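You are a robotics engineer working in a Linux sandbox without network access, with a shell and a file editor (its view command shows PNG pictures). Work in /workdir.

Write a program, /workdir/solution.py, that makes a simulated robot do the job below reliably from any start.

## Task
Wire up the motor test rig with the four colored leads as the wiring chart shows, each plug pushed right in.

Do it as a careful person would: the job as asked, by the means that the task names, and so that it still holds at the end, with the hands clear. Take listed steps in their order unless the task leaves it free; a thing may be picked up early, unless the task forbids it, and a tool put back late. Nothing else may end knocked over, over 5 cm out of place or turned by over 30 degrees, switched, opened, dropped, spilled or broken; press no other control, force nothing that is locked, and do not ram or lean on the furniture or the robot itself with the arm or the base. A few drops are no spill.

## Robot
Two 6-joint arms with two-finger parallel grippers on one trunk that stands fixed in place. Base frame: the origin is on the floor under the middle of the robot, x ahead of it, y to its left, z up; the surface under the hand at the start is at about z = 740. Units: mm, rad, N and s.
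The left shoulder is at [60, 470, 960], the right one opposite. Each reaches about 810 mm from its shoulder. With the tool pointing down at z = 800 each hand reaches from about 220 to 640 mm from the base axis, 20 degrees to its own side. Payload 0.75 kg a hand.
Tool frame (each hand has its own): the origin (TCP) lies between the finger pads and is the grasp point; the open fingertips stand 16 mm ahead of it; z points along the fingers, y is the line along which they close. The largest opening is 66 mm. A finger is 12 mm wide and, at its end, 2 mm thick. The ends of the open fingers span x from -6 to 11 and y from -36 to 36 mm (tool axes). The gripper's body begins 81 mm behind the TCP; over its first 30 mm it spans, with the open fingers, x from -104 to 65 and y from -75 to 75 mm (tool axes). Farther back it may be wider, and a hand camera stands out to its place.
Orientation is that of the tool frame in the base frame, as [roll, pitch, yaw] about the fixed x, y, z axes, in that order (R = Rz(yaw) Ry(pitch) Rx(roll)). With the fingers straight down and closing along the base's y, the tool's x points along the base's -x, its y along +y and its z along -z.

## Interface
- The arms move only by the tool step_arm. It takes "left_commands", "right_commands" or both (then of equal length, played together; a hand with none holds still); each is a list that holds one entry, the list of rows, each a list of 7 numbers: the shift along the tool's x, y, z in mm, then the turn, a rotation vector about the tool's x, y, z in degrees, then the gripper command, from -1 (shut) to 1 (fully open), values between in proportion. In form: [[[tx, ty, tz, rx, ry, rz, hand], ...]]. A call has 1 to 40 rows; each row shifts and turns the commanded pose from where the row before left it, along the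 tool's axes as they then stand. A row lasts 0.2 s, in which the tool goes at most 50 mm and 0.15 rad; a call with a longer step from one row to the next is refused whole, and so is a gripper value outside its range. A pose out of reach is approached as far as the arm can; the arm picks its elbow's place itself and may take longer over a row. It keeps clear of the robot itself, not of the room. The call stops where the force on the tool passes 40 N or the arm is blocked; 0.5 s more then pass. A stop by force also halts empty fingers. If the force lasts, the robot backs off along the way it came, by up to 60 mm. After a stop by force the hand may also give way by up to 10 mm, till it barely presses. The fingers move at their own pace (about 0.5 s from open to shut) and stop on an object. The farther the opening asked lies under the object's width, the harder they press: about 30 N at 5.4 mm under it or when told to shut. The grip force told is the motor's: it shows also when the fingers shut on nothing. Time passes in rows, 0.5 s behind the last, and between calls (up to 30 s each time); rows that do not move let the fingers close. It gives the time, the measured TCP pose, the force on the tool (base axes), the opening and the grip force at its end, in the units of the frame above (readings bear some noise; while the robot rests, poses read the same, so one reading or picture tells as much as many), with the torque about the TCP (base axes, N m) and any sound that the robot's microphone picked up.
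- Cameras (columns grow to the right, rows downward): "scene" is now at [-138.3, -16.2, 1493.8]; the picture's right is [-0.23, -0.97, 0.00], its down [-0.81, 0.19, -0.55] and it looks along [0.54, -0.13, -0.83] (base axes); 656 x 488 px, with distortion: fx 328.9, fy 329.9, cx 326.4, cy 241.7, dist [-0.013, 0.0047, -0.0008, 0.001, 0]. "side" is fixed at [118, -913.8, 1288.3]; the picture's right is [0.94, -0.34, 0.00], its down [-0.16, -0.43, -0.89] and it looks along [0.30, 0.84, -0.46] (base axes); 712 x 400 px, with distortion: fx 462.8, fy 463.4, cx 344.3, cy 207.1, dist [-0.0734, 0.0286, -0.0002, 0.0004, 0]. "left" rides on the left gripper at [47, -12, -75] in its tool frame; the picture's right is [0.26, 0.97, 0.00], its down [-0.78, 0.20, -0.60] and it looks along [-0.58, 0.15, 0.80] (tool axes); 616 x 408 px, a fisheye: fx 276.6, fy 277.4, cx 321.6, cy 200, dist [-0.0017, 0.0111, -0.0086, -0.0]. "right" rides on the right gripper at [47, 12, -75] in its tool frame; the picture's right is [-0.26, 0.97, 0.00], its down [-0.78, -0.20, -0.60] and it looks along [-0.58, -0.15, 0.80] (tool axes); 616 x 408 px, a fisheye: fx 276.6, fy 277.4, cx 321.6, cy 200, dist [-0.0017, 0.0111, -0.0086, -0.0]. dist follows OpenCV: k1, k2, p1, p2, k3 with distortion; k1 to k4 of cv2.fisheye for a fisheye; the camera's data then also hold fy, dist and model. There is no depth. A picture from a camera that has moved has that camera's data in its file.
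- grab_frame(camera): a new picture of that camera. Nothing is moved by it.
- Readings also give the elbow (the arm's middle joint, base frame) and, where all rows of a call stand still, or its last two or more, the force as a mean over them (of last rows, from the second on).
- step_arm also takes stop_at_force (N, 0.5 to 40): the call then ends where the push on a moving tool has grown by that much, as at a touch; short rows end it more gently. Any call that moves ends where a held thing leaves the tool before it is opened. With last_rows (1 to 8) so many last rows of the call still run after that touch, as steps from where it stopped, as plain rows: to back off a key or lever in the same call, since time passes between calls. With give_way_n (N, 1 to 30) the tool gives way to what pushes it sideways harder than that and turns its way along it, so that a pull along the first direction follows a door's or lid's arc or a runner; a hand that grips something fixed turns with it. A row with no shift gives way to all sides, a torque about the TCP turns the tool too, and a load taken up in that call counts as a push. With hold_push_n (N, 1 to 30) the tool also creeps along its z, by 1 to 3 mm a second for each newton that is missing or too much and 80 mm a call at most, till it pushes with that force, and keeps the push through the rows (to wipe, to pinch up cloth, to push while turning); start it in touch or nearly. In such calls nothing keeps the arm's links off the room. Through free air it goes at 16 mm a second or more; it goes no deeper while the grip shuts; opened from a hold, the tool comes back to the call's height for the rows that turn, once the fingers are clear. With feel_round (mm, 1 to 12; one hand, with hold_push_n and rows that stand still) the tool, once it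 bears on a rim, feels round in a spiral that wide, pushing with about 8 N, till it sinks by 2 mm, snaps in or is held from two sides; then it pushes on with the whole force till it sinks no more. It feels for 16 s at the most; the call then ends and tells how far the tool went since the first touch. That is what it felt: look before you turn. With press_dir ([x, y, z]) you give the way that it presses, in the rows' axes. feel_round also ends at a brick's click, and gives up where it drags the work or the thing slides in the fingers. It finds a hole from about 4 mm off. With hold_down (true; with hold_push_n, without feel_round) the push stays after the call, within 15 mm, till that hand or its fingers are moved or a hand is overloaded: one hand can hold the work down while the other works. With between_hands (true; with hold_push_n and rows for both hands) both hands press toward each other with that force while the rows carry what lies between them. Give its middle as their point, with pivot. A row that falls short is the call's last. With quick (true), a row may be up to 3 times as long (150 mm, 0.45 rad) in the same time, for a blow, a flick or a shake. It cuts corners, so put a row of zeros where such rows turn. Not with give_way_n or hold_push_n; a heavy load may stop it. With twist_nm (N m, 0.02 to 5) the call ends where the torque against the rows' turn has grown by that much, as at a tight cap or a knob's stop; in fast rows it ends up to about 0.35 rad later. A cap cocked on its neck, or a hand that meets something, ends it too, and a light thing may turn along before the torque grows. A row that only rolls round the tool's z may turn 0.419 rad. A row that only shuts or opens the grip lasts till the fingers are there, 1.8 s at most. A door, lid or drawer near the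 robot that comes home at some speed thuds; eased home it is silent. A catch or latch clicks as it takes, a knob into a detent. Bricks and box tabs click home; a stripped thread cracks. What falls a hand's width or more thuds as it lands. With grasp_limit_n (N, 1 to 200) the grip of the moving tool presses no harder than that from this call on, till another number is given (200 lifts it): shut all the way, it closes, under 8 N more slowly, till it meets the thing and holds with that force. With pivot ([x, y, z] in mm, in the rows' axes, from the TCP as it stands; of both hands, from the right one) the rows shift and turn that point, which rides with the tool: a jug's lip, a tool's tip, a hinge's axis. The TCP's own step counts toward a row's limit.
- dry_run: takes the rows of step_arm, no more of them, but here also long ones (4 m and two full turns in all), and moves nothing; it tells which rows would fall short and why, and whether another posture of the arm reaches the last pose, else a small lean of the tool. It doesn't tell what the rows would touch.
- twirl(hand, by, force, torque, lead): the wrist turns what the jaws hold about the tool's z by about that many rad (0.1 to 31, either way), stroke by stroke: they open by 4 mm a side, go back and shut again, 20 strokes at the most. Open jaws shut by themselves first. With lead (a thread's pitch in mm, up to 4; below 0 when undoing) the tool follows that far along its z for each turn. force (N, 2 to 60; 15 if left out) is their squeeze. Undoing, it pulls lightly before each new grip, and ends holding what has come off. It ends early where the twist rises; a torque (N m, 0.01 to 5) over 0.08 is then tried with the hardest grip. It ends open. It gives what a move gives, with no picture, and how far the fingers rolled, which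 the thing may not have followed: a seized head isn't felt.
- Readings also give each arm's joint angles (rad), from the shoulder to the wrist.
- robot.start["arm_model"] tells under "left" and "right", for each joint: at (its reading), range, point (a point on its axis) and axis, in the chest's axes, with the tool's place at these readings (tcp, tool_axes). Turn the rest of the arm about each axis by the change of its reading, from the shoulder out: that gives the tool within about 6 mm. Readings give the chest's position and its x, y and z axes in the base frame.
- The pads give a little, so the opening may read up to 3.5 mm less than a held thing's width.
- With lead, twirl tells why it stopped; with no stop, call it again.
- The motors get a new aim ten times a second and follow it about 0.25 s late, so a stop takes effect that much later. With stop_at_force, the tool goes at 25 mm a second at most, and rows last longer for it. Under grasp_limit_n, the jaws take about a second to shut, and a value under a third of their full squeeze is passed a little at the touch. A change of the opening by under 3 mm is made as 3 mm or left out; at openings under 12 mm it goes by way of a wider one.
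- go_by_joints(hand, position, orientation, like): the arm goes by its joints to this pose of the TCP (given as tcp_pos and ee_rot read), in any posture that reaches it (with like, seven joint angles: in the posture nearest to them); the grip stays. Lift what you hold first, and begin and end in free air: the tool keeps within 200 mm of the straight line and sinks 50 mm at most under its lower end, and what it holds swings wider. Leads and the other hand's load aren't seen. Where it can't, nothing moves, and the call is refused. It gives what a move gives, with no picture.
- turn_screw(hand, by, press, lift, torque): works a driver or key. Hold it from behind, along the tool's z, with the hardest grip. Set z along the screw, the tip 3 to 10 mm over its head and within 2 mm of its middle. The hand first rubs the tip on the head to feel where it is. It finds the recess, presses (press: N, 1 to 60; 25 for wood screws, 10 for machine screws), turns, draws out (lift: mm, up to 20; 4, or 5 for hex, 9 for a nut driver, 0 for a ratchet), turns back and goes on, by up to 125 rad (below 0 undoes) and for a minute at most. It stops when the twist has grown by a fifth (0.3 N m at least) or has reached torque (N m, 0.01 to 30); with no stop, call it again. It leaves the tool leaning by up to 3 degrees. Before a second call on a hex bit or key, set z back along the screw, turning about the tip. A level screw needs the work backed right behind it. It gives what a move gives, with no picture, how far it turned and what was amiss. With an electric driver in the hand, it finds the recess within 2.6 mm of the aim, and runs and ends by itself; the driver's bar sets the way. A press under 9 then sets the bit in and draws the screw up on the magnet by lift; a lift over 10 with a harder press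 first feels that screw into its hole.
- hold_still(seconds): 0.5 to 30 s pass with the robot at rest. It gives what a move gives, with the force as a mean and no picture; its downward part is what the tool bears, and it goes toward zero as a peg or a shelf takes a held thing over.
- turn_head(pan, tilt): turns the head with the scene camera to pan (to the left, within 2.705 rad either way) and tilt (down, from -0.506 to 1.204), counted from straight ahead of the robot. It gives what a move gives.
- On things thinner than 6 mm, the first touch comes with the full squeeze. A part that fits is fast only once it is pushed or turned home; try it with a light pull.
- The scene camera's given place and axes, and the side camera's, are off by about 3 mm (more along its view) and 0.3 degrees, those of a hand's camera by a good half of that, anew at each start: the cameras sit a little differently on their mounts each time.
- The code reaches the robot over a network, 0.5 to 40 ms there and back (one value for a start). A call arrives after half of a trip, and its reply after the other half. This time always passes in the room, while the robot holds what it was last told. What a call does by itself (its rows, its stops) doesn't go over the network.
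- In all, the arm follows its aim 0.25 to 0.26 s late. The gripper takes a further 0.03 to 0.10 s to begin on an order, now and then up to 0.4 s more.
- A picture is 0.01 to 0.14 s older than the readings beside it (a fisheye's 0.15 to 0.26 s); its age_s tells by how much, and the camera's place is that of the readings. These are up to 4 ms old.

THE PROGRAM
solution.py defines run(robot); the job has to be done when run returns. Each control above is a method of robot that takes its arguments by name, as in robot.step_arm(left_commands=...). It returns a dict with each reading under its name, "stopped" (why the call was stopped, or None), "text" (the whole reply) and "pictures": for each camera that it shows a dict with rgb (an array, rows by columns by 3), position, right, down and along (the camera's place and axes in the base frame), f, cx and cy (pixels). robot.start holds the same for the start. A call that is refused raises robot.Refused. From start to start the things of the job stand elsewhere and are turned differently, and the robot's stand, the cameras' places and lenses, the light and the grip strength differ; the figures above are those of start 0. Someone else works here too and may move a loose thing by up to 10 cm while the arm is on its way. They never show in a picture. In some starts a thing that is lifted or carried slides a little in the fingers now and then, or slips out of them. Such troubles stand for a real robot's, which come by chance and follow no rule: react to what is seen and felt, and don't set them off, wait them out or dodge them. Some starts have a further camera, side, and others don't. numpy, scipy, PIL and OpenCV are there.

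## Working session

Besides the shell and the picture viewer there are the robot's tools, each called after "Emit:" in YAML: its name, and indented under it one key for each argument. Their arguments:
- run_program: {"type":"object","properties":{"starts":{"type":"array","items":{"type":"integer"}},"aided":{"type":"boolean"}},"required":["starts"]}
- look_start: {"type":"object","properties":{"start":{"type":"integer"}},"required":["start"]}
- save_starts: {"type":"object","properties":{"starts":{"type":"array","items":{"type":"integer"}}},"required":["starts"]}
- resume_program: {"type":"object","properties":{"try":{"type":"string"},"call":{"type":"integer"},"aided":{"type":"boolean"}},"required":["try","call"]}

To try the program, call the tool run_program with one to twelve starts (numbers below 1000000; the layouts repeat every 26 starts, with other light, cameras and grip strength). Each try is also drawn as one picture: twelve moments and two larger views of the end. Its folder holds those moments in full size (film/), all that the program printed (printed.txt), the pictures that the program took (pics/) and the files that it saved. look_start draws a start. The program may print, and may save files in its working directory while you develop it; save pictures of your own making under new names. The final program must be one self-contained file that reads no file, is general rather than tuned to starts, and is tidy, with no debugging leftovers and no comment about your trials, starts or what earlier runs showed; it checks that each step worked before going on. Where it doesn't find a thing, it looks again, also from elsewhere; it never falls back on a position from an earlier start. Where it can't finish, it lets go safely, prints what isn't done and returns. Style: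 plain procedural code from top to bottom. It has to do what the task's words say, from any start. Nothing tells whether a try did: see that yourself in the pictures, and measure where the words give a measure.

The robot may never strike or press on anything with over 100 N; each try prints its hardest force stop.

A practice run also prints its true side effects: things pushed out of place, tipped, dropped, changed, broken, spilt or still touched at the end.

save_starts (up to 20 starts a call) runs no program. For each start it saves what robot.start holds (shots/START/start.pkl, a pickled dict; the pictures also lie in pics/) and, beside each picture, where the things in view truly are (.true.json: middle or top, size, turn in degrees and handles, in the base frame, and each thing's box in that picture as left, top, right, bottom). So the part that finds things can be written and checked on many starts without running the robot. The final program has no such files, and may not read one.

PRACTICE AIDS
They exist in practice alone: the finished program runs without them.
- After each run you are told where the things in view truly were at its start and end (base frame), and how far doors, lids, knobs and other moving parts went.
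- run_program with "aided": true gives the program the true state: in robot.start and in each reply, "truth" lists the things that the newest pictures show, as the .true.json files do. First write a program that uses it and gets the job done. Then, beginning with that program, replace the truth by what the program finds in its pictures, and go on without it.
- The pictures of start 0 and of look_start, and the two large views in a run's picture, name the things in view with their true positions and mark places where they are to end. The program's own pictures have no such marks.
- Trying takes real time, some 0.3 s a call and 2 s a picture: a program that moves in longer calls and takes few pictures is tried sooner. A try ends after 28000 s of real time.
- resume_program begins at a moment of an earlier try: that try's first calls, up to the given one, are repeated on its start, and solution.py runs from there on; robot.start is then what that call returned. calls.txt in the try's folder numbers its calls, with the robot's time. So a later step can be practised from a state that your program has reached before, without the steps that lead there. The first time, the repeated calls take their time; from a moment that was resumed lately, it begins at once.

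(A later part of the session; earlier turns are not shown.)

```bash
cd /workdir; sed -n 1,470p src/d_job.py
```

```text
# ---------------------------------------------------------------- overview

def survey(bot, rig):
    """Looks at the whole table with the hands out of the way; returns the view if it shows the rig."""
    for hand in HANDS:
        park(bot, rig, hand)
    pan = (0.0, 0.15, -0.15)[rig.searches % 3]
    if pan != bot.pan:
        note(bot, bot.robot.turn_head(pan=pan, tilt=0.85))
        bot.pan = pan
    TAG[0] = ('survey', dict(rig.boxes), list(rig.filled))  #D
    view = look(bot, 'scene')
    boxes = {}
    for name in BOXES:
        p, R, share = box_from_above(view, name, rig.boxes.get(name))
        if name in rig.boxes and (share < 0.7 or np.linalg.norm(p - rig.boxes[name][0]) > 8):
            p, R, share = max((p, R, share), box_from_above(view, name), key=lambda found: found[2])
        if name not in rig.boxes or share < 0.7 or np.linalg.norm(p - rig.boxes[name][0]) > 3: print(' box', name, p, round(np.degrees(heading_of(R))), round(share, 2))  #D
        if share < 0.5:
            return None
        boxes[name] = p, R
    rig.boxes, rig.holds, rig.seen = boxes, {}, {}
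    rig.map = map_table(view, rig)
    return view if rig.map else None


def map_table(view, rig):
    """The table before the boxes as the head camera sees it; None if the mat isn't found."""
    for name, low, high in blocks_of(rig):
        hide(view, rig.boxes[name][0] + grid(*zip(low, high)) @ rig.boxes[name][1].T)
    places, colours, seen = top_view(view, np.arange(170, 640, 2.0), np.arange(-600, 600, 2.0), TABLE + PLUG_HALF)
    for name, (p, R) in rig.boxes.items():
        local = (places - p) @ R
        seen &= (local[..., 0] < -10) | (np.abs(local[..., 1]) > BOXES[name]['half'] + 35)
    maps = colour_maps(colours, seen, 2.0)
    mat = cv2.morphologyEx(maps.pop('mat').astype(np.uint8), cv2.MORPH_OPEN, np.ones((9, 9)))
    _, labels, stats, _ = cv2.connectedComponentsWithStats(cv2.morphologyEx(mat, cv2.MORPH_CLOSE, np.ones((17, 17))))
    if len(stats) < 2:
        return None
    hull = cv2.convexHull(cv2.findNonZero((labels == 1 + np.argmax(stats[1:, 4])).astype(np.uint8)))
    on_mat = cv2.fillConvexPoly(np.zeros_like(mat), hull, 1)
    # The lane is a strip of the mat that lies before the loops of the connected leads.
    lane = max(places[on_mat > 0][:, 0].min() + 50, rig.boxes['controller'][0][0] - 215)
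    cables = cable_maps(colours, seen, 2.0)
    return SimpleNamespace(places=places, likeness=maps, cables=cables, lane=lane, eye=view['p'],
                           off_mat=2 * cv2.distanceTransform(1 - on_mat, cv2.DIST_L2, 3), barred=~seen | (on_mat == 0))


def marks_near(places, marks, colour):
    """How many of the marks for a colour lie close to each place."""
    return sum(np.linalg.norm((places - mark)[..., :2], axis=-1) < 25 for other, mark in marks if other == colour)


def loose_plugs(rig, colour):
    """The likeliest loose plugs of a colour in the overview, without those looked for in vain."""
    penalty = 0.5 * ramp(rig.map.off_mat, 0, 30) + marks_near(rig.map.places, rig.in_vain, colour)
    spots = best_spots(rig.map.places, rig.map.likeness[colour], PLUG_SHAPE, len(free_sockets(rig, colour)), penalty)
    return [spot for spot in spots if spot.score > 0.4]


def anchor_of(rig, colour):
    """The place on the table under the rear of the lead's plug that is in, if one is."""
    for socket in rig.wiring[colour]:
        if socket in rig.filled:
            p, R = socket_pose(rig, socket)
            return p - R @ [40, 0, SOCKET_HEIGHT - PLUG_HALF]
    return None


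def cable_spots(rig, colour, plugs):
    """Places where a lead's cable can be pinched near a loose end, each with its length from the anchor."""
    places, cables, anchor = rig.map.places, rig.map.cables, anchor_of(rig, colour)
    own = ramp(cv2.GaussianBlur(2 * cables[colour] - sum(cables.values()), (0, 0), 1), 0.05, 0.4) * ~rig.map.barred
    points = places[own > 0.5]
    if not len(points):
        return []
    ends = [anchor] if anchor is not None else [plug.p for plug in plugs] or points[:1]
    tree = cKDTree(points)
    gaps, first = tree.query(ends)
    along = np.min(dijkstra(tree.sparse_distance_matrix(tree, 25), indices=first) + gaps[:, None], 0)
    length = np.where(np.isinf(along), cKDTree(ends).query(points)[0], along)[tree.query(places)[1]]
    to_end = length if anchor is None else LEAD - 25 - length
    penalty = np.abs(to_end - 55) / 500 + 0.3 * covered(rig, places) + marks_near(places, rig.mishaps, colour)
    penalty += sum(np.linalg.norm(places - plug.p, axis=-1) < 42 for plug in plugs)
    spots = best_spots(places, own.astype(np.float32), CABLE_SHAPE, 6, penalty)
    for spot in spots:
        spot.length = length[spot.cell]
    return [spot for spot in spots if spot.score > 0.1]


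def crowding(rig, plug):
    """The length of cable that lies or hovers where the fingers would close around a plug."""
    near = np.linalg.norm(rig.map.places - plug.p, axis=-1) < 80
    R, sight = rot_z(plug.heading), plug.p - rig.map.eye
    local, inside = (rig.map.places[near] - plug.p) @ R, False
    for height in range(0, 37, 6):
        along, aside, _ = (local + height * sight @ R / sight[2]).T
        inside |= (along > -24 - 0.5 * height) & (along < 12) & (np.abs(aside) < 17)
    own = (np.abs(local[:, 1]) < 11) & (local[:, 0] < 38)
    return 0.6 * np.sum(sum(rig.map.cables.values())[near] * inside * ~own)


def under_loop(rig, colour, places):
    """How surely, from 0 to 1, places on the table lie under a lead's loop once it is connected."""
    (a, A), (b, B) = (socket_pose(rig, socket) for socket in rig.wiring[colour])
    span, offset = np.linalg.norm(b - a), places - (a + b) / 2
    inside = np.minimum(span / 2 - np.abs(offset @ unit(b - a)), 170 - 0.3 * span + offset @ unit(A[:, 0] + B[:, 0]))
    return ramp(inside, -35, 5)


def covered(rig, places):
    return sum(under_loop(rig, colour, places) for colour in rig.wiring if not free_sockets(rig, colour))


def laying_cost(rig, colour):
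    """For each place of the overview, how ill it suits a plug of this colour that is to be taken again."""
    clutter = np.maximum(rig.map.barred, sum(rig.map.cables.values()) - 0.7 * rig.map.cables[colour])
    return 30 * cv2.blur(clutter.astype(np.float32), (35, 35)) + 4 * covered(rig, rig.map.places)


def free_places(rig, colour, *near):
    """The best places for laying a plug down near the given points, and their costs."""
    places, anchor = rig.map.places[::12, ::12].reshape(-1, 3), anchor_of(rig, colour)
    way = sum(np.linalg.norm(places - point, axis=-1) for point in near)
    cost = laying_cost(rig, colour)[::12, ::12].ravel() + (way + np.abs(places[:, 1])) / 150
    if anchor is not None:
        cost += np.maximum(np.linalg.norm(places - anchor, axis=-1) - (LEAD - 75), 0) / 8
    order = np.argsort(cost)[:150]
    return places[order], cost[order]


# ---------------------------------------------------------------- planning

def grasp_pose(plug, tilt, backward=False):
    """The hand's pose with the fingertips on the table, beside the middle of a plug's body."""
    R = tool_axes(plug.heading + np.pi * backward, tilt)
    return plug.p - rot_z(plug.heading) @ [-3 if backward else 9, 0, PLUG_HALF - 1] - R @ HEEL, R


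def seat_pose(p, R, tilt, roll):
    """The hand's pose around a plug that is home in the socket at p."""
    T = R @ tool_axes(0, tilt, roll)
    return p - R @ rot([roll, 0, 0]) @ [PLUG_FRONT + 9, 0, PLUG_HALF] - T @ HEEL, T


def strain(arm, rig, poses):
    """A cost for passing close to limits or things; infinite where a pose can't be taken."""
    room = min(leeway(arm, *pose) for pose in poses)
    if room < 0:
        return np.inf
    gap = min(clearance(rig, *pose) for pose in poses)
    return np.inf if gap < 3 else 3 * ramp(room, 0.25, 0) ** 2 + 8 * ramp(gap, 16, 3) ** 2


def grasp_strain(arm, rig, plug, tilt, backward=False):
    p, R = grasp_pose(plug, tilt, backward)
    return strain(arm, rig, [(p - back * R[:, 2], R) for back in (0, 50, HOVER)] + [(p + 50 * UP, R)])


def possible_holds(bot, rig, hand):
    """The poses in which a hand can press on the controller's heat sink or lid, with their costs."""
    foot, Q = rig.boxes['controller']
    arm, side, holds = bot.arms[hand], HANDS[hand], []
    points = np.vstack([HAND_POINTS[HAND_POINTS[:, 2] < -35], WRIST_POINTS])
    spots = np.vstack([grid([72, 92], [0, 25, 48], [BOXES['controller']['height']]),
                       grid([24], [25, 50, 80], [BOXES['controller']['top']])])
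    for (x, y, z), heading, tilt, spin in itertools.product(spots, np.radians(range(-90, 16, 15)),
                                                            (0.3, 0.55, 0.75, 0.9, 1.0), (-1, -0.5, 0, 0.5, 1)):
        T = tool_axes(side * heading, tilt) @ rot_z(spin)
        p = foot + Q @ [x, side * y, z] - T @ [2.5, 0, 17]
        room = min(leeway(arm, p + height * UP, T) for height in (0, -20, 45))
        gap = clearance(rig, p, T, points) if room > 0.08 else 0
        if gap > 10:
            cost = y / 60 + tilt + 0.3 * abs(spin) + 2 * ramp(room, 0.3, 0.08) ** 2 + 2 * ramp(gap, 30, 10) ** 2
            holds.append(SimpleNamespace(cost=cost, p=p, R=T, body=body_of(arm, p, T)[::2]))
    return sorted(holds, key=lambda hold: hold.cost)


def best_hold(bot, rig, hand, busy_pose):
    """The cost of the best hold that keeps clear of the other arm in its pose, and that hold."""
    if hand not in rig.holds:
        rig.holds[hand] = possible_holds(bot, rig, hand)
    busy, best = cKDTree(body_of(bot.arms[OTHER[hand]], *busy_pose)), (np.inf, None)
    for hold in rig.holds[hand]:
        if hold.cost >= best[0]:
            break
        gap = busy.query(hold.body, distance_upper_bound=75)[0].min()
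        cost = hold.cost + 4 * ramp(gap, 75, 35) ** 2
        if gap > 35 and cost < best[0]:
            best = cost, hold
            hold.gap = gap  #D
    return best


def ways_to_plug_in(bot, rig, socket):
    """For each hand and tilt of the fingers that will do at a socket: the cost and the best roll."""
    p, R = socket_pose(rig, socket)
    ways = {}
    for hand, tilt in itertools.product(HANDS, (0.25, 0.35, 0.45, 0.55, 0.62)):
        best = np.inf, 0
        for roll in (0, 0.15, -0.15, 0.3, -0.3, 0.45, -0.45):
            home, T = seat_pose(p, R, tilt, roll)
            poses = [(home - back * R[:, 0], T) for back in (0, 40, 88)] + [(p + R @ OVER_SOCKET, T)]
            cost = strain(bot.arms[hand], rig, poses) + 3 * abs(roll) + 6 * abs(tilt - 0.42)
            if socket[0] == 'controller' and cost < best[0]:
                # The controller is light: unheld, it gives way, above all to a push near its ends.
                unheld = 7 if abs(socket_offset(socket)[1]) > 50 else 3
                cost += min(0.4 * best_hold(bot, rig, OTHER[hand], (home, T))[0], unheld)
            best = min(best, (cost, roll))
        if best[0] < np.inf:
            ways[hand, tilt] = best
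    return ways


def make_move(cost, target, hand, tilt, backward, socket=None, roll=0.0, lay_at=None):
    return SimpleNamespace(cost=cost, target=target, hand=hand, tilt=tilt, backward=backward,
                           socket=socket, roll=roll, lay_at=lay_at)


def easiest_grasps(bot, rig, target):
    grasps = sorted((grasp_strain(bot.arms[hand], rig, target, tilt, backward) + 2 * abs(tilt - 0.25) + backward,
                     hand, tilt, backward)
                    for hand, tilt, backward in itertools.product(HANDS, (0, 0.12, 0.25, 0.4, 0.55), (False, True)))
    return [grasp for grasp in grasps if grasp[0] < np.inf][:4]


def plan_direct(bot, rig, plug, socket, ways):
    """The easiest way to take a plug from where it lies right to a socket; its cost is infinite if there is none."""
    best = make_move(np.inf, plug, None, 0, False)
    for (hand, tilt), (cost, roll) in sorted(ways.items(), key=lambda way: way[1]):
        if cost < best.cost:
            cost += grasp_strain(bot.arms[hand], rig, plug, tilt)
            best = make_move(cost, plug, hand, tilt, False, socket, roll) if cost < best.cost else best
    return best


def plan_relay(bot, rig, colour, plug, socket, ways):
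    """The easiest way to lay a plug on a free place from which it can go right to a socket."""
    grasps = easiest_grasps(bot, rig, plug)
    places, cost = free_places(rig, colour, plug.p, socket_pose(rig, socket)[0])

    @functools.cache
    def onward(k, steps):
        laid = SimpleNamespace(p=places[k], heading=np.radians(15 * steps))
        return min(plan_direct(bot, rig, laid, socket, ways).cost, 16)

    best, least = make_move(np.inf, plug, None, 0, False), np.inf
    for k in range(len(places)):
        if not grasps or cost[k] + grasps[0][0] + min(ways.values())[0] > least:
            break
        # Let go, the plug springs most of the way round to where its cable trails.
        trailing = np.arctan2(*(places[k] - plug.p + 100 * rot_z(plug.heading)[:, 0])[1::-1])
        for heading in np.radians(range(-90, 91, 30)):
            laid = SimpleNamespace(p=places[k], heading=heading)
            bend = wrap(trailing - heading)
            second = np.mean([onward(k, round((heading + 0.6 * bend) / np.radians(15)) + d) for d in (-1, 1)])
            if second < 16 and cost[k] + grasps[0][0] + second < least:
                first, *grasp = min((grasp[0] + grasp_strain(bot.arms[grasp[1]], rig, laid, *grasp[2:]), *grasp[1:])
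                                    for grasp in grasps)
                total = cost[k] + first + second + 0.3 * bend ** 2
                if total < least:
                    best, least = make_move(first + second, plug, *grasp, socket, lay_at=laid), total
    return best


def plan_move(bot, rig, colour, plugs, ways):
    """What to do next with a lead: a plug, the hand that takes it and where it goes; None if nothing will do."""
    pairs = [(plug, socket) for plug in plugs for socket in ways if ways[socket]]
    direct = [plan_direct(bot, rig, plug, socket, ways[socket]) for plug, socket in pairs]

    def burden(plug, socket):
        way = np.linalg.norm(plug.p - socket_pose(rig, socket)[0])
        return way / 100 + 5 * covered(rig, plug.p) + min(crowding(rig, plug) / 8, 3)

    def other_end(plug, socket):
        cost = sum(min(move.cost, 8) + 0.8 * burden(*pair) for pair, move in zip(pairs, direct)
                   if pair[0] is not plug and pair[1] != socket)
        # The lead should neither cross itself nor come to lie over its other plug.
        here = socket_pose(rig, socket)[0][1]
        for other, there in itertools.product(plugs, rig.wiring[colour]):
            if other is not plug and there != socket:
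                side = np.sign(other.p[1] - plug.p[1])
                cost += 3 * (side * (socket_pose(rig, there)[0][1] - here) < 0) + 3 * ramp(side * (other.p[1] - here), 50, 20)
        return cost

    best, least, detour = None, np.inf, 3.5 + 2 * rig.relays[colour]
    for (plug, socket), move in sorted(zip(pairs, direct), key=lambda entry: burden(*entry[0])):
        besides = burden(plug, socket) + other_end(plug, socket) + 6 * marks_near(plug.p, rig.mishaps, colour)
        if not may_take(rig, colour, plug):
            continue
        if min(ways[socket].values())[0] + detour < min(move.cost, least - besides):
            relay = plan_relay(bot, rig, colour, plug, socket, ways[socket])
            relay.cost += detour
            move = min(move, relay, key=lambda option: option.cost)
        if move.cost + besides < least:
            best, least = move, move.cost + besides
    return best


def may_take(rig, colour, plug):
    """A plug is left alone if taking it has gone wrong twice or would thread its lead through a loop."""
    return marks_near(plug.p, rig.mishaps, colour) < 2 and (covered(rig, plug.p) < 0.95 or rig.tugs[colour] >= 2)


def plan_tug(bot, rig, colour, plugs):
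    """The easiest way to pinch a lead's cable and draw its loose end to a free place; None if there is none."""
    anchor, room = anchor_of(rig, colour), laying_cost(rig, colour).astype(np.float32)
    places = rig.map.places[::10, ::10].reshape(-1, 3)
    socket = np.mean([socket_pose(rig, s)[0] for s in free_sockets(rig, colour)], 0)

    def cost_at(points):
        return sample(room, (points - rig.map.places[0, 0])[None, :, 1::-1] / 2)[0]

    best = None
    for spot in cable_spots(rig, colour, plugs):
        end = min([plug.p - spot.p for plug in plugs if np.linalg.norm(plug.p - spot.p) < 130],
                  key=np.linalg.norm, default=np.zeros(3))
        shift = places - spot.p
        trailing = places + np.linalg.norm(end) * unit(end - shift)
        cost = (cost_at(places) + cost_at(places + end) + cost_at(trailing)) / 2 + 2 * covered(rig, places - shift / 2)
        cost += np.abs(np.linalg.norm(shift, axis=1) - 110) / 25 + 6 * ramp(unit(shift) @ unit(end), 0, 1)
        cost += np.linalg.norm(places - socket, axis=1) / 200 + crowding(rig, spot) / 6 - 8 * spot.score
        if anchor is not None:
            reach = max(spot.length - 10, np.linalg.norm(spot.p - anchor))
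            cost[np.linalg.norm(places - anchor, axis=1) > reach] = np.inf
        for (first, *grasp), k in itertools.product(easiest_grasps(bot, rig, spot), np.argsort(cost)[:25]):
            if first + cost[k] < (best.cost if best else np.inf):
                laid = SimpleNamespace(p=places[k], heading=spot.heading)
                total = first + cost[k] + strain(bot.arms[grasp[0]], rig, [grasp_pose(laid, *grasp[1:])])
                if total < (best.cost if best else np.inf):
                    best = make_move(total, spot, *grasp, lay_at=laid)
    return best


def choose_lead(rig, loose):
    """The lead to go on with: a begun one, or else one that lies near its sockets and will bury no loose plugs."""
    def cost(colour):
        free = free_sockets(rig, colour)
        ways = [np.linalg.norm(plug.p - socket_pose(rig, s)[0]) for plug in loose[colour] for s in free]
        buried = sum(under_loop(rig, colour, np.array([plug.p for plug in plugs])).min()
                     for other, plugs in loose.items() if other != colour and plugs)
        begun = 8 * (len(free) == 1) + 5 * (rig.relays[colour] + rig.tugs[colour] > 0)
        return np.mean(ways or 600) / 100 + min(buried, 1) - begun + 3 * max(rig.failures[colour] - 2, 0)

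    return min(loose, key=cost)


# ---------------------------------------------------------------- taking and laying down

def hover(bot, rig, colour, move, find):
    """Brings the open hand over the move's target; returns the target as it is seen from there, or None."""
    print(' plan', move.hand, move.target.p, round(np.degrees(move.target.heading)), 'tilt', move.tilt, move.backward, move.socket, (move.lay_at.p, round(np.degrees(move.lay_at.heading))) if move.lay_at else move.roll, round(move.cost, 1))  #D
    park(bot, rig, OTHER[move.hand])
    p, R = grasp_pose(move.target, move.tilt, move.backward)
    bot.arms[move.hand].grip = OPEN / 33 - 1
    if not travel(bot, rig, move.hand, p - HOVER * R[:, 2], R):
        return None
    TAG[0] = ('hover' if find is plug_on_table else 'cable', colour, move.target)  #D
    return find(look(bot, move.hand), colour, move.target, 50)


def approach(bot, rig, colour, plugs, sockets):
    """Brings a hand over one of the plugs; returns the move that suits it as it is seen from there."""
    ways = {socket: ways_to_plug_in(bot, rig, socket) for socket in sockets}
    tried = plugs
    for attempt in range(3):
        move = plan_move(bot, rig, colour, plugs, ways)
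        if not move:
            break
        planned, seen = move.target, hover(bot, rig, colour, move, plug_on_table)
        tried = tried if attempt else [planned]
        if not seen:
            rig.in_vain.append((colour, tried[0].p))
            return None
        as_planned = np.linalg.norm((seen.p - planned.p)[:2]) < 25 and abs(wrap(seen.heading - planned.heading)) < 0.35
        if as_planned and leeway(bot.arms[move.hand], *grasp_pose(seen, move.tilt, move.backward)) > -0.02:
            move.target, move.mapped_at = seen, tried[0].p
            return move
        seen.p[2] = TABLE + PLUG_HALF
        plugs = [seen]
    rig.mishaps += [(colour, plug.p) for plug in tried]
    return None


def close_in(bot, colour, move, find):
    """Goes down toward the target in two steps and follows it; returns the two views of it, or None."""
    looks = []
    for back in (55, 26):
        p, R = grasp_pose(move.target, move.tilt, move.backward)
        if not settle(bot, move.hand, p - back * R[:, 2], R, 3):
            return None
        TAG[0] = ('near' if find is plug_on_table else 'cable', colour, move.target)  #D
        view = look(bot, move.hand)
        seen = find(view, colour, move.target, 20)
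        if not seen or abs(wrap(seen.heading - move.target.heading)) > 0.5:
            return None
        move.target = seen
        looks.append((view, seen))
    return looks


def pinch(bot, move):
    """Sets the fingertips on the table beside the target and shuts them; returns the opening, or None."""
    hand, target = move.hand, move.target
    p, R = grasp_pose(target, move.tilt, move.backward)
    if not touch_down(bot, hand, p, R, 8):
        return None
    # The table's height tells how far along the line of sight the target lies.
    tcp, T = measured(bot, hand)
    height = (tcp + T @ HEEL)[2] + PLUG_HALF
    target.p = np.r_[(target.p + 0.6 * (height - target.p[2]) * target.sight)[:2], height]
    p, R = grasp_pose(target, move.tilt, move.backward)
    if not (nudge(bot, hand, p + 6 * UP, R) and nudge(bot, hand, p + 3 * UP, R)
            and settle(bot, hand, p + 0.3 * UP, R, 1.5, 2) and set_fingers(bot, hand, 0)):
        return None
    print('   grip', bot.reply[hand + '_opening'], bot.reply[hand + '_gripper_force'], measured(bot, hand)[0] - p, force_on(bot, hand))  #D
    return bot.reply[hand + '_opening']


def take(bot, colour, move, wary):
    """Takes the plug under the hand and lifts it; returns its pose in the tool's frame, or None."""
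    hand, looks = move.hand, close_in(bot, colour, move, plug_on_table)
    if not looks:
        return None
    others = [other for other in TINT if other != colour or not move.backward]
    in_the_way = cable_in_the_way(looks, others, -move.tilt if move.backward else move.tilt)
    if in_the_way: print('   in the way', in_the_way)  #D
    if in_the_way > (12 if wary else 60) or abs((pinch(bot, move) or 0) - HELD) > 0.8:
        return None
    tcp, T = measured(bot, hand)
    if not (nudge(bot, hand, tcp + 50 * UP, T, free=False) and holds_plug(bot, hand)):
        return None
    return (move.target.p - tcp) @ T * [1, 0, 1], T.T @ rot_z(move.target.heading)


def let_go(bot, hand):
    """Opens the fingers and draws them clear of the plug."""
    p, R = measured(bot, hand)
    set_fingers(bot, hand, OPEN)
    return nudge(bot, hand, p + 15 * UP - 20 * R[:, 2], R, free=False)


def lay_down(bot, rig, hand, p, R):
    done = travel(bot, rig, hand, p + 50 * UP, R) and touch_down(bot, hand, p, R, 7)
    done = done and nudge(bot, hand, measured(bot, hand)[0] + 2 * UP, R, free=False)
    return let_go(bot, hand) and done


def tug(bot, rig, colour, plugs):
    """Draws a lead by its cable till a plug that can't be taken where it is lies free; True if it was drawn."""
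    move = plan_tug(bot, rig, colour, plugs)
    if not move:
        print('RESULT no tug')  #D
        return False
    mapped_at, hand = move.target.p, move.hand
    move.target = hover(bot, rig, colour, move, cable_on_table)
    drawn = bool(move.target and close_in(bot, colour, move, cable_on_table) and pinch(bot, move) is not None)
    if drawn:
        p, R = measured(bot, hand)
        way = np.linspace(p, p + move.lay_at.p - mapped_at, 5) + 14 * UP
        drawn = all(nudge(bot, hand, point, R, free=False) for point in way)
    if bot.arms[hand].grip < -0.9:
        let_go(bot, hand)
    if not drawn:
        rig.mishaps.append((colour, mapped_at))
    print('RESULT tug', drawn)  #D
    return drawn
```

```bash
cd /workdir; sed -n 471,910p src/d_job.py
```

```text
def draw_along(bot, rig, move):
    """Lifts the lead and carries it along the lane till its other end lies free before the controller's middle."""
    hand, middle = move.hand, rig.boxes['controller'][0][1]
    side = np.sign(socket_pose(rig, move.socket)[0][1] - middle)
    for height, x, tilt in itertools.product((220, 170, 120), rig.map.lane + np.array([30, 60, 0]), (0.4, 0.2, 0.6)):
        y = middle + side * np.sqrt(LEAD ** 2 - (height - 20) ** 2)
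        poses = [(np.array([x, y + part * (measured(bot, hand)[0][1] - y), TABLE + height]),
                  tool_axes(-part * HANDS[hand], tilt)) for part in (0.6, 0)]
        if all(leeway(bot.arms[hand], *pose) > 0.1 for pose in poses):
            print('   draw', height, x, tilt)  #D
            return all(travel(bot, rig, hand, *pose) for pose in poses)
    return True


# ---------------------------------------------------------------- plugging in

def find_socket(bot, rig, job):
    """Looks at the box from above its face and notes the socket's pose as this hand sees it; returns the view."""
    name, (p, R) = job.socket[0], socket_pose(rig, job.socket)
    last = rig.seen.get((job.hand, name))
    for aside in (0, 25 * HANDS[job.hand]):
        if not travel(bot, rig, job.hand, p + R @ (OVER_SOCKET + [0, aside, 0]), R @ tool_axes(0, job.tilt, job.roll)):
            return None
        TAG[0] = ('box', job.socket, last or rig.boxes[name])  #D
        view = look(bot, job.hand)
        foot, Q, share = box_from_hand(view, name, *(last or rig.boxes[name]), rig.filled)
        print('   box', job.socket[1], (foot + Q @ socket_offset(job.socket) - p) @ R, np.degrees(rotvec(R.T @ Q)), round(share, 2))  #D
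        if share > 0.5:
            if last:   # a push may have shifted the box
                turned = rot_z(heading_of(Q) - heading_of(last[1])) @ R
                rig.boxes[name], rig.holds = (rig.boxes[name][0] + (foot - last[0]) * [1, 1, 0], turned), {}
            rig.seen[job.hand, name] = foot, Q
            job.hole, job.R = foot + Q @ socket_offset(job.socket), Q
            return view
    return None


def pin_place(bot, job):
    """Where the tip of the held plug's pin is in the socket's frame."""
    p, T = measured(bot, job.hand)
    return (p + T @ (job.held[0] + job.held[1] @ PIN_TIP) - job.hole) @ job.R


def pin_pose(job, depth, aside=(0, 0), pitch=0.0, yaw=0.0):
    """The hand's pose that holds the pin at this depth, in line with the socket or leaning about its mouth."""
    lean = job.R @ rot([0, pitch, yaw])
    T = lean @ rot_y(-0.02) @ rot([job.roll, 0, 0]) @ job.held[1].T
    tip = job.hole + job.R @ [depth / 2, *aside] + lean[:, 0] * depth / 2
    return tip - T @ (job.held[0] + job.held[1] @ PIN_TIP), T


def look_at_pin(bot, job, span, over_mat):
    """Measures the held plug and its socket in one picture; False if either isn't seen."""
    TAG[0] = ('socket', job.colour, job.socket, job.hole, job.R, job.held, span)  #D
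    view = look(bot, job.hand)
    held, plug_share, rear_moved = plug_in_hand(view, job.colour, job.held)
    # Only against the mat is the plug's whole outline sure; before the box, its rear tells if it has slid.
    if over_mat or rear_moved > 2:
        job.held = held
    tcp, T = view['tool']
    hole, R, share = socket_from_hand(view, job.socket, job.hole, job.R, (tcp + T @ job.held[0], T @ job.held[1]), span)
    moved = (hole - job.hole) @ R  #D
    if share > 0.55:
        job.hole, job.R = hole, R
    print('   socket moved', moved, round(share, 2), 'tip', job.held[0] + job.held[1] @ PIN_TIP, round(plug_share, 2), round(rear_moved, 1), 'at', pin_place(bot, job))  #D
    return share > 0.55 and plug_share > 0.4 and holds_plug(bot, job.hand)


def has_room(bot, rig, job, depth):
    """Whether the hand can hold the pin at this depth; the rig is known as the head camera sees it."""
    p, T = pin_pose(job, depth)
    hole, R = socket_pose(rig, job.socket)
    return (leeway(bot.arms[job.hand], p, T) > -0.05
            and clearance(rig, hole + R @ job.R.T @ (p - job.hole), R @ job.R.T @ T) > 0)


def line_up(bot, rig, job, stage):
    """Brings the pin close before the hole in three stages with a look at each; a failed look goes one back."""
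    for attempt in range(7):
        depth, span = ((-70, 14), (-22, 6), (-8, 3))[stage]
        # From afar, the socket shows between the fingers only with the hand a little to the side.
        aside = job.aim + [HANDS[job.hand] * (depth + 8) * (0.22, 0.22, 0.3, 0.12)[attempt % 4], 0]
        if not (has_room(bot, rig, job, depth) and has_room(bot, rig, job, 12)):
            print('   strained')  #D
            return False
        if not all(nudge(bot, job.hand, *pin_pose(job, depth - back, aside)) for back in (6, 0)):
            return False
        seen = look_at_pin(bot, job, span, stage == 0)
        if not holds_plug(bot, job.hand) or seen and stage == 2:
            return seen
        stage = stage + 1 if seen else max(stage - 1, 0)
    return False


def rock(bot, job, push):
    """Pushes or pulls the plug while the hand rocks about the pin, so that the pin doesn't bind."""
    depth = pin_place(bot, job)[0]
    sway = (0.07 if depth < 9 else 0.045) * np.sin(np.linspace(0, 2 * np.pi, 13))
    done = press_through(bot, job.hand, [pin_pose(job, depth, job.aim, a, job.yaw) for a in sway], push * job.R[:, 0])
    job.aim = np.clip((job.aim + pin_place(bot, job)[1:]) / 2, (-10, -1.2), (10, 1.2))
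    print('     push', push, pin_place(bot, job), force_on(bot, job.hand) @ job.R, truth(bot, job))  #D
    return done


def ease_off(bot, hand):
    send(bot, hand, [pressing(bot.arms[hand], *measured(bot, hand), np.zeros(3))])


def feed_pin(bot, job):
    """Feeds the pin gently into the hole; False if it meets the box's face instead."""
    hand = job.hand
    for depth in (-5.5, -4.6, -4, -3.4, -2.8, -2.2):
        if not nudge(bot, hand, *pin_pose(job, depth, job.aim)):
            return False
        miss = np.linalg.norm(pin_place(bot, job)[1:] - job.aim)
        if depth > -5 and miss < 0.7:
            break
    if miss > 1.5:
        print('     off aim', pin_place(bot, job))  #D
        return False
    note(bot, bot.robot.hold_still(seconds=0.5))
    rest = force_on(bot, hand)
    trace = [str(pin_place(bot, job))]  #D
    for depth in np.arange(1.5, 14, 2):
        if not nudge(bot, hand, *pin_pose(job, depth, job.aim), free=False, still=2):
            return False
        trace.append('%.1f:%.0f' % (pin_place(bot, job)[0], (force_on(bot, hand) - rest) @ job.R[:, 0]))  #D
        if (rest - force_on(bot, hand)) @ job.R[:, 0] > 4.5 and pin_place(bot, job)[0] < depth - 1.5:
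            break
    print('     in', job.aim, ' '.join(trace), pin_place(bot, job), truth(bot, job))  #D
    first = pin_place(bot, job)[0]
    inside = min(first + 3.5, 8.5)
    for push in (5, 7, 7, 9, 9):
        if first < -3 or pin_place(bot, job)[0] > inside or not rock(bot, job, push):
            break
    return pin_place(bot, job)[0] > inside


def draw_back(bot, job):
    now, *aside = pin_place(bot, job)
    for depth in (now, now - 4, now - 9, min(now - 12, -22)):
        nudge(bot, job.hand, *pin_pose(job, depth, aside, yaw=job.yaw), free=False)


def hold_controller(bot, rig, job):
    """Presses with the other hand's shut fingers on top of the controller, if it can; returns the hold."""
    hand, (p, T) = OTHER[job.hand], measured(bot, job.hand)
    arm, hold = bot.arms[hand], best_hold(bot, rig, hand, (p + 8 * job.R[:, 0], T))[1]
    if hold:
        arm.grip = -0.9
        if travel(bot, rig, hand, hold.p + 45 * UP, hold.R) and touch_down(bot, hand, hold.p, hold.R, 16):
            for force in (12, 21):
                send(bot, hand, [pressing(arm, *measured(bot, hand), -force * UP)], still=2, step=5)
        print('   hold', round(hold.cost, 1), round(min(hold.gap, 99)), measured(bot, hand)[0] - hold.p, force_on(bot, hand), round(np.arccos(-hold.R[2, 2]), 2))  #D
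    return hold


def push_home(bot, job, box_held):
    """Pushes the plug, harder whenever it sticks, till it snaps or the box gives way; True if it snapped."""
    push, catch = 7, np.inf
    for _ in range(18):
        depth = pin_place(bot, job)[0]
        if push >= 9 and catch == np.inf:
            catch = np.clip(depth + 1, 12, 17)
        slide = max(depth - catch, 0)
        if not box_held and push >= 9:   # a sliding box turns away from the push
            job.yaw = -np.sign(socket_offset(job.socket)[1]) * (0.009 + 0.008 * slide)
        if bot.snaps > job.snaps or slide > 8 or push > 25 or not rock(bot, job, push):
            break
        push += 2 * (pin_place(bot, job)[0] < depth + 1)
    ease_off(bot, job.hand)
    return bot.snaps > job.snaps


def pull_out(bot, job):
    """Rocks a plug back out of its socket; False if it stays in."""
    outside, pops = pin_place(bot, job)[0] - 8, bot.pops
    for pull in (5, 7, 9, 9, 11, 11, 11, 13):
        if not (holds_plug(bot, job.hand) and rock(bot, job, -pull)):
            break
        if pin_place(bot, job)[0] < outside:
            draw_back(bot, job)
            bot.pops = pops
            return True
    ease_off(bot, job.hand)
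    return False


def seat_plug(bot, rig, job):
    """Pushes a plug whose pin has entered home, or else takes it out again; True if it is left in."""
    hold = job.socket[0] == 'controller' and bot.snaps == job.snaps and hold_controller(bot, rig, job)
    left_in = push_home(bot, job, bool(hold)) or not pull_out(bot, job)
    if hold:
        nudge(bot, OTHER[job.hand], hold.p + 45 * UP, hold.R, free=False)
        park(bot, rig, OTHER[job.hand])
    return left_in


def make_job(bot, colour, socket, hand, tilt, roll, held=None):
    return SimpleNamespace(colour=colour, socket=socket, hand=hand, tilt=tilt, roll=roll, held=held,
                           hole=None, R=None, aim=np.zeros(2), yaw=0.0, snaps=bot.snaps)


def face_socket(bot, rig, job):
    """Finds the socket from above and lowers the held plug before it."""
    if not (find_socket(bot, rig, job) and holds_plug(bot, job.hand)):
        return False
    p, T = pin_pose(job, -80, (-14 * HANDS[job.hand], 0))
    return send(bot, job.hand, [(p + 70 * UP, T), (p, T)])


def plug_in(bot, rig, job):
    """Carries the held plug to its socket and pushes it home; True if it is left in."""
    aims, stage, pushes = [(0, 0.3), (0, 0.9), (0, -0.3), (0, 0.3), (0.8, 0.5), (-0.8, 0.5), (0, 1.5), (0, -0.9)], 0, 0
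    while aims and pushes < 3:
        job.aim, job.yaw = np.array(aims[0]), 0.0
        if stage == 0 and not face_socket(bot, rig, job):
            return False
        if not line_up(bot, rig, job, stage):
            draw_back(bot, job)
            return False
        if not feed_pin(bot, job):
            draw_back(bot, job)
            aims = aims[1:]
            stage = 0 if len(aims) % 3 == 2 else 2
        elif seat_plug(bot, rig, job):
            return True
        else:
            stage, pushes = 0, pushes + 1
    return False


def release(bot, rig, job, left_in):
    """Lets go of a plug in its socket and checks it, or else lays it down; True if it is home."""
    if not left_in:
        print('RESULT not in', holds_plug(bot, job.hand))  #D
        hole, R = socket_pose(rig, job.socket)
        places = [SimpleNamespace(p=p, heading=heading_of(R)) for p in free_places(rig, job.colour, hole, hole)[0]]
        place = min(places[:40], key=lambda place: max(grasp_strain(bot.arms[job.hand], rig, place, job.tilt), 2))
        if holds_plug(bot, job.hand):
            lay_down(bot, rig, job.hand, *grasp_pose(place, job.tilt))
        else:
            let_go(bot, job.hand)
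        return False
    rig.filled.append(job.socket)
    let_go(bot, job.hand)
    gap, share = gap_of(bot, rig, job)
    home = bot.snaps > job.snaps and not stands_out(gap, share)
    if not home:
        rig.doubts.append(job.socket)
    print('RESULT', 'in' if home else 'doubt', job.socket[1])  #D
    return home


def gap_of(bot, rig, job):
    """How far the plug stands out of its socket, and how well it is seen."""
    view = find_socket(bot, rig, job)
    if not view:
        return np.inf, 0
    TAG[0] = LOG[-1]['tag'] = ('check', job.colour, job.socket, rig.boxes[job.socket[0]])  #D
    gap, share = gap_at_socket(view, job.colour, job.hole, job.R)
    print('   check', job.socket[1], 'gap', round(gap, 1), round(share, 2))  #D
    return gap, share


def take_again(bot, job, gap):
    """Grips a plug that stands out of its socket by gap; True if it is held."""
    def poses():
        return (job.hole - (gap + PLUG_FRONT) * job.R[:, 0], job.R), seat_pose(job.hole - gap * job.R[:, 0], job.R, job.tilt, job.roll)

    plug, (p, T) = poses()
    if not settle(bot, job.hand, p - 40 * T[:, 2], T, 3):
        return False
    TAG[0] = ('again', job.colour, job.socket, job.hole, job.R, plug)  #D
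    job.hole, job.R, share = socket_from_hand(look(bot, job.hand), job.socket, job.hole, job.R, plug, 8)
    plug, (p, T) = poses()
    print('   again', round(share, 2))  #D
    if share > 0.3 and all(settle(bot, job.hand, p - back * T[:, 2], T) for back in (18, 0)):
        set_fingers(bot, job.hand, 0)
    job.held = (plug[0] - p) @ T, T.T @ job.R
    job.aim = pin_place(bot, job)[1:]
    return holds_plug(bot, job.hand)


def look_at_plug(bot, rig, socket):
    """Looks at a plug that is in, from up to three sides; returns a job for it, its gap and how well it is seen."""
    colour = next(colour for colour in rig.wiring if socket in rig.wiring[colour])
    rig.filled.remove(socket)
    ways = sorted(ways_to_plug_in(bot, rig, socket).items(), key=lambda way: way[1])
    rig.filled.append(socket)
    job, gap, share = None, np.inf, 0
    for (hand, tilt), (_, roll) in ways[:3]:
        park(bot, rig, OTHER[hand])
        bot.arms[hand].grip = OPEN / 33 - 1
        job = make_job(bot, colour, socket, hand, tilt, roll)
        gap, share = gap_of(bot, rig, job)
        if share > 0.35:
            break
    return job, gap, share


def stands_out(gap, share):
    return gap > 3.5 and share > 0.6


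def inspect(bot, rig, socket):
    """Looks closely at a plug that is in doubt and, unless it is home, puts it in afresh; True if it is home."""
    job, gap, share = look_at_plug(bot, rig, socket)
    if gap == np.inf:
        rig.doubts.append(socket)
        return False
    # Before its black disc, a black plug can't be seen to be home.
    if share > 0.35 and gap < 2.5 and job.colour != 'black':
        return True
    rig.filled.remove(socket)
    if share <= 0.35 or gap > 11:
        return False
    if not take_again(bot, job, gap):
        return release(bot, rig, job, True)
    return release(bot, rig, job, not pull_out(bot, job) or plug_in(bot, rig, job))


# ---------------------------------------------------------------- the job

def move_a_plug(bot, rig, colour, plugs):
    """Puts one of a lead's plugs into a socket, or lays it where that can be done from; True if it worked."""
    sockets = free_sockets(rig, colour)
    way, farthest = max((np.linalg.norm(plug.p - socket_pose(rig, s)[0]), s) for plug in plugs for s in sockets)
    # A lead from afar goes to its farthest socket first, which draws its other end along.
    from_afar = len(sockets) == 2 and way > LEAD + 35
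    move = approach(bot, rig, colour, plugs, [farthest] if from_afar else sockets)
    if not move:
        print('RESULT no approach')  #D
        return False
    held = take(bot, colour, move, wary=rig.tugs[colour] < 2)
    if not held:
        print('RESULT not taken')  #D
        rig.mishaps.append((colour, move.mapped_at))
        if bot.arms[move.hand].grip < -0.9:
            let_go(bot, move.hand)
        return False
    if move.lay_at:
        print('RESULT relay')  #D
        rig.relays[colour] += 1
        return lay_down(bot, rig, move.hand, *grasp_pose(move.lay_at, move.tilt, move.backward))
    job = make_job(bot, colour, move.socket, move.hand, move.tilt, move.roll, held)
    left_in = (not from_afar or draw_along(bot, rig, move)) and plug_in(bot, rig, job)
    if left_in:
        rig.relays[colour] = rig.tugs[colour] = 0
    return release(bot, rig, job, left_in)


def advance_a_lead(bot, rig):
    """Takes the next step with one of the leads that aren't connected yet."""
    loose = {colour: loose_plugs(rig, colour) for colour in rig.wiring if free_sockets(rig, colour)}
    colour = choose_lead(rig, loose)
    print('==', colour, round(bot.reply['t']), [(s.p[:2], round(np.degrees(s.heading)), round(float(s.score), 2)) for s in loose[colour]])  #D
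    if any(may_take(rig, colour, plug) for plug in loose[colour]):
        worked = changed = move_a_plug(bot, rig, colour, loose[colour])
    elif not loose[colour] and rig.searches % 2 == 0:
        rig.searches += 1
        return
    else:
        worked, changed = tug(bot, rig, colour, loose[colour]), True
        rig.tugs[colour] += 1
        rig.searches += rig.searches % 2
    rig.failures[colour] += not worked
    if changed:
        rig.in_vain, rig.mishaps = ([mark for mark in marks if mark[0] != colour] for marks in (rig.in_vain, rig.mishaps))


def wire_up(bot, rig):
    """Works till every plug is in and has been heard or seen to be home; True if it got there."""
    for _ in range(60):
        view = survey(bot, rig)
        rig.wiring = rig.wiring or (view and read_chart(view, rig))
        if not (view and rig.wiring):
            rig.searches += 1
        elif rig.doubts:
            print('== inspect', rig.doubts[0], round(bot.reply['t']))  #D
            socket = rig.doubts.pop(0)
            rig.inspections[socket] += 1
            if rig.inspections[socket] > 4:
                rig.doubts.append(socket)
                return False
            inspect(bot, rig, socket)
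        elif len(rig.filled) < len(SOCKETS):
            advance_a_lead(bot, rig)
            if sum(rig.failures.values()) > 7: break  #D
        elif bot.pops:   # some plug has come loose since it snapped
            rig.doubts, bot.pops = list(SOCKETS), 0
        else:
            print('== final', round(bot.reply['t']))  #D
            rig.doubts = [socket for socket in SOCKETS if stands_out(*look_at_plug(bot, rig, socket)[1:])]
            if not (rig.doubts or bot.pops):
                return True
    return False


def truth(bot, job):  #D
    tcp, T = np.array(bot.reply[job.hand + '_tcp_pos']), bot.reply.get('truth', [])  #D
    P = [x for x in T if x['name'] == job.colour + ' plug' and np.linalg.norm(x['centre'] - tcp) < 40]  #D
    B = [x for x in T if x['name'] == {'supply': 'bench supply', 'controller': 'speed controller', 'motor': 'motor stand'}[job.socket[0]]]  #D
    if not P: return ''  #D
    P = P[0]; yaw = (P['yaw'] + 180) % 180 - 90; tilt = P['tilt'] - 90  #D
    if not B: return 'T ? %s %d %d' % (np.array(P['centre'], int), yaw, tilt)  #D
    B = B[0]; Q = rot_z(np.radians(B['yaw'] + 90))  #D
    hole = np.array([*B['centre'][:2], 740.]) - (59.5 if job.socket[0] == 'supply' else 65) * Q[:, 0] + Q @ socket_offset(job.socket)  #D
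    return 'T %s y%d p%d box%s%d' % ((P['centre'] + rot_z(np.radians(yaw)) @ rot_y(-np.radians(tilt)) @ [30, 0, 0] - hole) @ Q, yaw - B['yaw'] - 90, tilt, np.array(B['centre'][:2], int), B['yaw'] + 90)  #D
  #D
  #D
def run(robot):
    bot = SimpleNamespace(robot=robot, reply=robot.start, pan=None, snaps=0, pops=0,
                          arms={hand: make_arm(robot.start, hand) for hand in HANDS})
    for hand, arm in bot.arms.items():
        arm.command = measured(bot, hand)
        arm.camera = camera_mount(bot, hand, robot.start['pictures'][hand])
    rig = SimpleNamespace(boxes={}, seen={}, map=None, holds={}, wiring=None, filled=[], doubts=[], searches=0,
                          in_vain=[], mishaps=[], relays=Counter(), tugs=Counter(), failures=Counter(),
                          inspections=Counter())
    try:
        done = wire_up(bot, rig)
    except robot.Refused as refusal:
        print('The robot refused a move:', refusal)
        done = False
    for hand in HANDS:
        if holds_plug(bot, hand):
            let_go(bot, hand)
        park(bot, rig, hand)
    if done:
        print('All eight plugs are home.')
    elif not rig.wiring:
        print('Not done: the rig or its chart was not found.')
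    else:
        left = [' '.join(s) for s in SOCKETS if s not in rig.filled or s in rig.doubts]
        print('Not done:', ', '.join(left) or 'the last check of the plugs')
```

```bash
cd /workdir; cat aim.py; cat heldstat.py; cat build.py; cat ed.py; ls runs | tail -40
```

```text
"aim accuracy against truth: python aim.py RUN.."
from lv import *
NAMES={'supply':'bench supply','controller':'speed controller','motor':'motor stand'}
def true_error(e):
    t=e['tag']; T=e['reply'].get('truth',[]); tcp=np.array(e['reply'][e['camera']+'_tcp_pos'])
    P=[x for x in T if x['name']==t[1]+' plug' and np.linalg.norm(x['centre']-tcp)<40]; B=[x for x in T if x['name']==NAMES[t[2][0]]]
    if not P or not B: return None
    P,B=P[0],B[0]; Q=rot_z(np.radians(B['yaw']+90))
    hole=np.array([*B['centre'][:2],740.])-(59.5 if t[2][0]=='supply' else 65)*Q[:,0]+Q@socket_offset(t[2])
    tip=P['centre']+rot_z(np.radians(P['yaw']+90))@rot_y(np.radians(90-P['tilt']))@[30,0,0]
    return (tip-hole)@Q, P['yaw']-B['yaw'], P['tilt']-90
def looks(runs):
    for r in runs:
        for f in sorted(glob.glob(f'runs/{r}*/log.pkl')):
            L=load(f[5:-8]); n=0
            for i,e in enumerate(L):
                n=n+1 if e['tag'][0]=='socket' else 0
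                if n: yield f[5:-8],i,n,e
if __name__=='__main__':
    N=int(sys.argv[1])
    for f,i,n,e in looks(sys.argv[2:]):
        if n!=N: continue
        te=true_error(e); t=e['tag']; v=view_of(e)
        if te is None: continue
        tcp,T=v['tool']; h,s1,_=plug_in_hand(v,t[1],t[5]); p,Q,s2=socket_from_hand(v,t[2],t[3],t[4],(tcp+T@h[0],T@h[1]),t[6])
        tip=tcp+T@(h[0]+h[1]@PIN_TIP); o=np.degrees(rotvec(Q.T@T@h[1]))
        print(f[4:],i,t[1][:3],t[2][1],'est-true',(tip-p)@Q-te[0],'yaw %.1f pitch %.1f'%(o[2]-te[1],-o[1]-te[2]),'%.2f %.2f'%(s1,s2),'chg',h[0]-t[5][0],'%.0f'%-np.degrees(rotvec(t[5][1].T@h[1]))[1])
from lv import *
from aim import true_error
import re
for f in sorted(glob.glob(f'runs/{sys.argv[1]}*/log.pkl')):
    L=load(f[5:-8]); D=open(f[:-7]+'dbg.txt').read().split('\n')
    G=[(D[i-1],l) for i,l in enumerate(D) if l.startswith('   grip') and any(x.startswith('   socket') for x in D[i:i+5])]
    k=0
    for i,e in enumerate(L):
        t=e['tag']
        if t[0]=='socket' and L[i-1]['tag'][0]=='box':
            h=plug_in_hand(view_of(e),t[1],t[5])[0]
            g=G[k] if k<len(G) else ('',''); k+=1
            print(f[14:-8],i,t[1][:3],'heel prior',(HEEL-t[5][0])@t[5][1],'seen',(HEEL-h[0])@h[1],'dpitch %.0f'%-np.degrees(rotvec(t[5][1].T@h[1]))[1],re.sub(' +',' ',g[0][8:]),'|',re.sub(' +',' ',re.findall(r'\[.*?\]',g[1])[1]) if g[1] else '')
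import sys,re
src=''.join(open('/workdir/src/'+f).read() for f in('a_base.py','b_arm.py','c_see.py','d_job.py'))
if len(sys.argv)>1 and sys.argv[1]=='final':
    src='\n'.join(l for l in src.split('\n') if not l.rstrip().endswith('#D'))
else:
    src=src.replace("import pickle  #D","import pickle, builtins\n_f=[]\ndef print(*a):\n    if not _f: _f.append(open('dbg.txt','w'))\n    builtins.print(*a,file=_f[0],flush=True)\n    if str(a[0]).startswith(('Not','All','The')): builtins.print(*a)")
    if len(sys.argv)>1: src+='\n'+open(sys.argv[1]).read()
    src+='''
_run=run
def run(robot):
    try: _run(robot)
    finally: pickle.dump((robot.start['arm_model'], LOG), open('log.pkl', 'wb')); pickle.dump(NUDGES, open('nudges.pkl', 'wb'))
'''
open('/workdir/solution.py','w').write(src)
def sub(f,a,b):
    s=open('/workdir/src/'+f).read(); assert s.count(a)==1,(f,a,s.count(a)); open('/workdir/src/'+f,'w').write(s.replace(a,b))
def cut(f,a,b,new):
    s=open('/workdir/src/'+f).read(); i=s.index(a); j=s.index(b,i); open('/workdir/src/'+f,'w').write(s[:i]+new+s[j:])
032_start3
032_start4
032_start5
032_start6
032_start7
032_start9
033_start0
033_start1
033_start2
033_start3
034_start0
034_start1
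034_start9
035_start0
035_start1
035_start12
035_start15
035_start19
035_start21
035_start23
035_start3
035_start4
035_start6
035_start7
035_start9
036_start0
036_start19
036_start7
037_start0
037_start1
037_start12
037_start15
037_start19
037_start21
037_start23
037_start3
037_start4
037_start6
037_start7
037_start9
```

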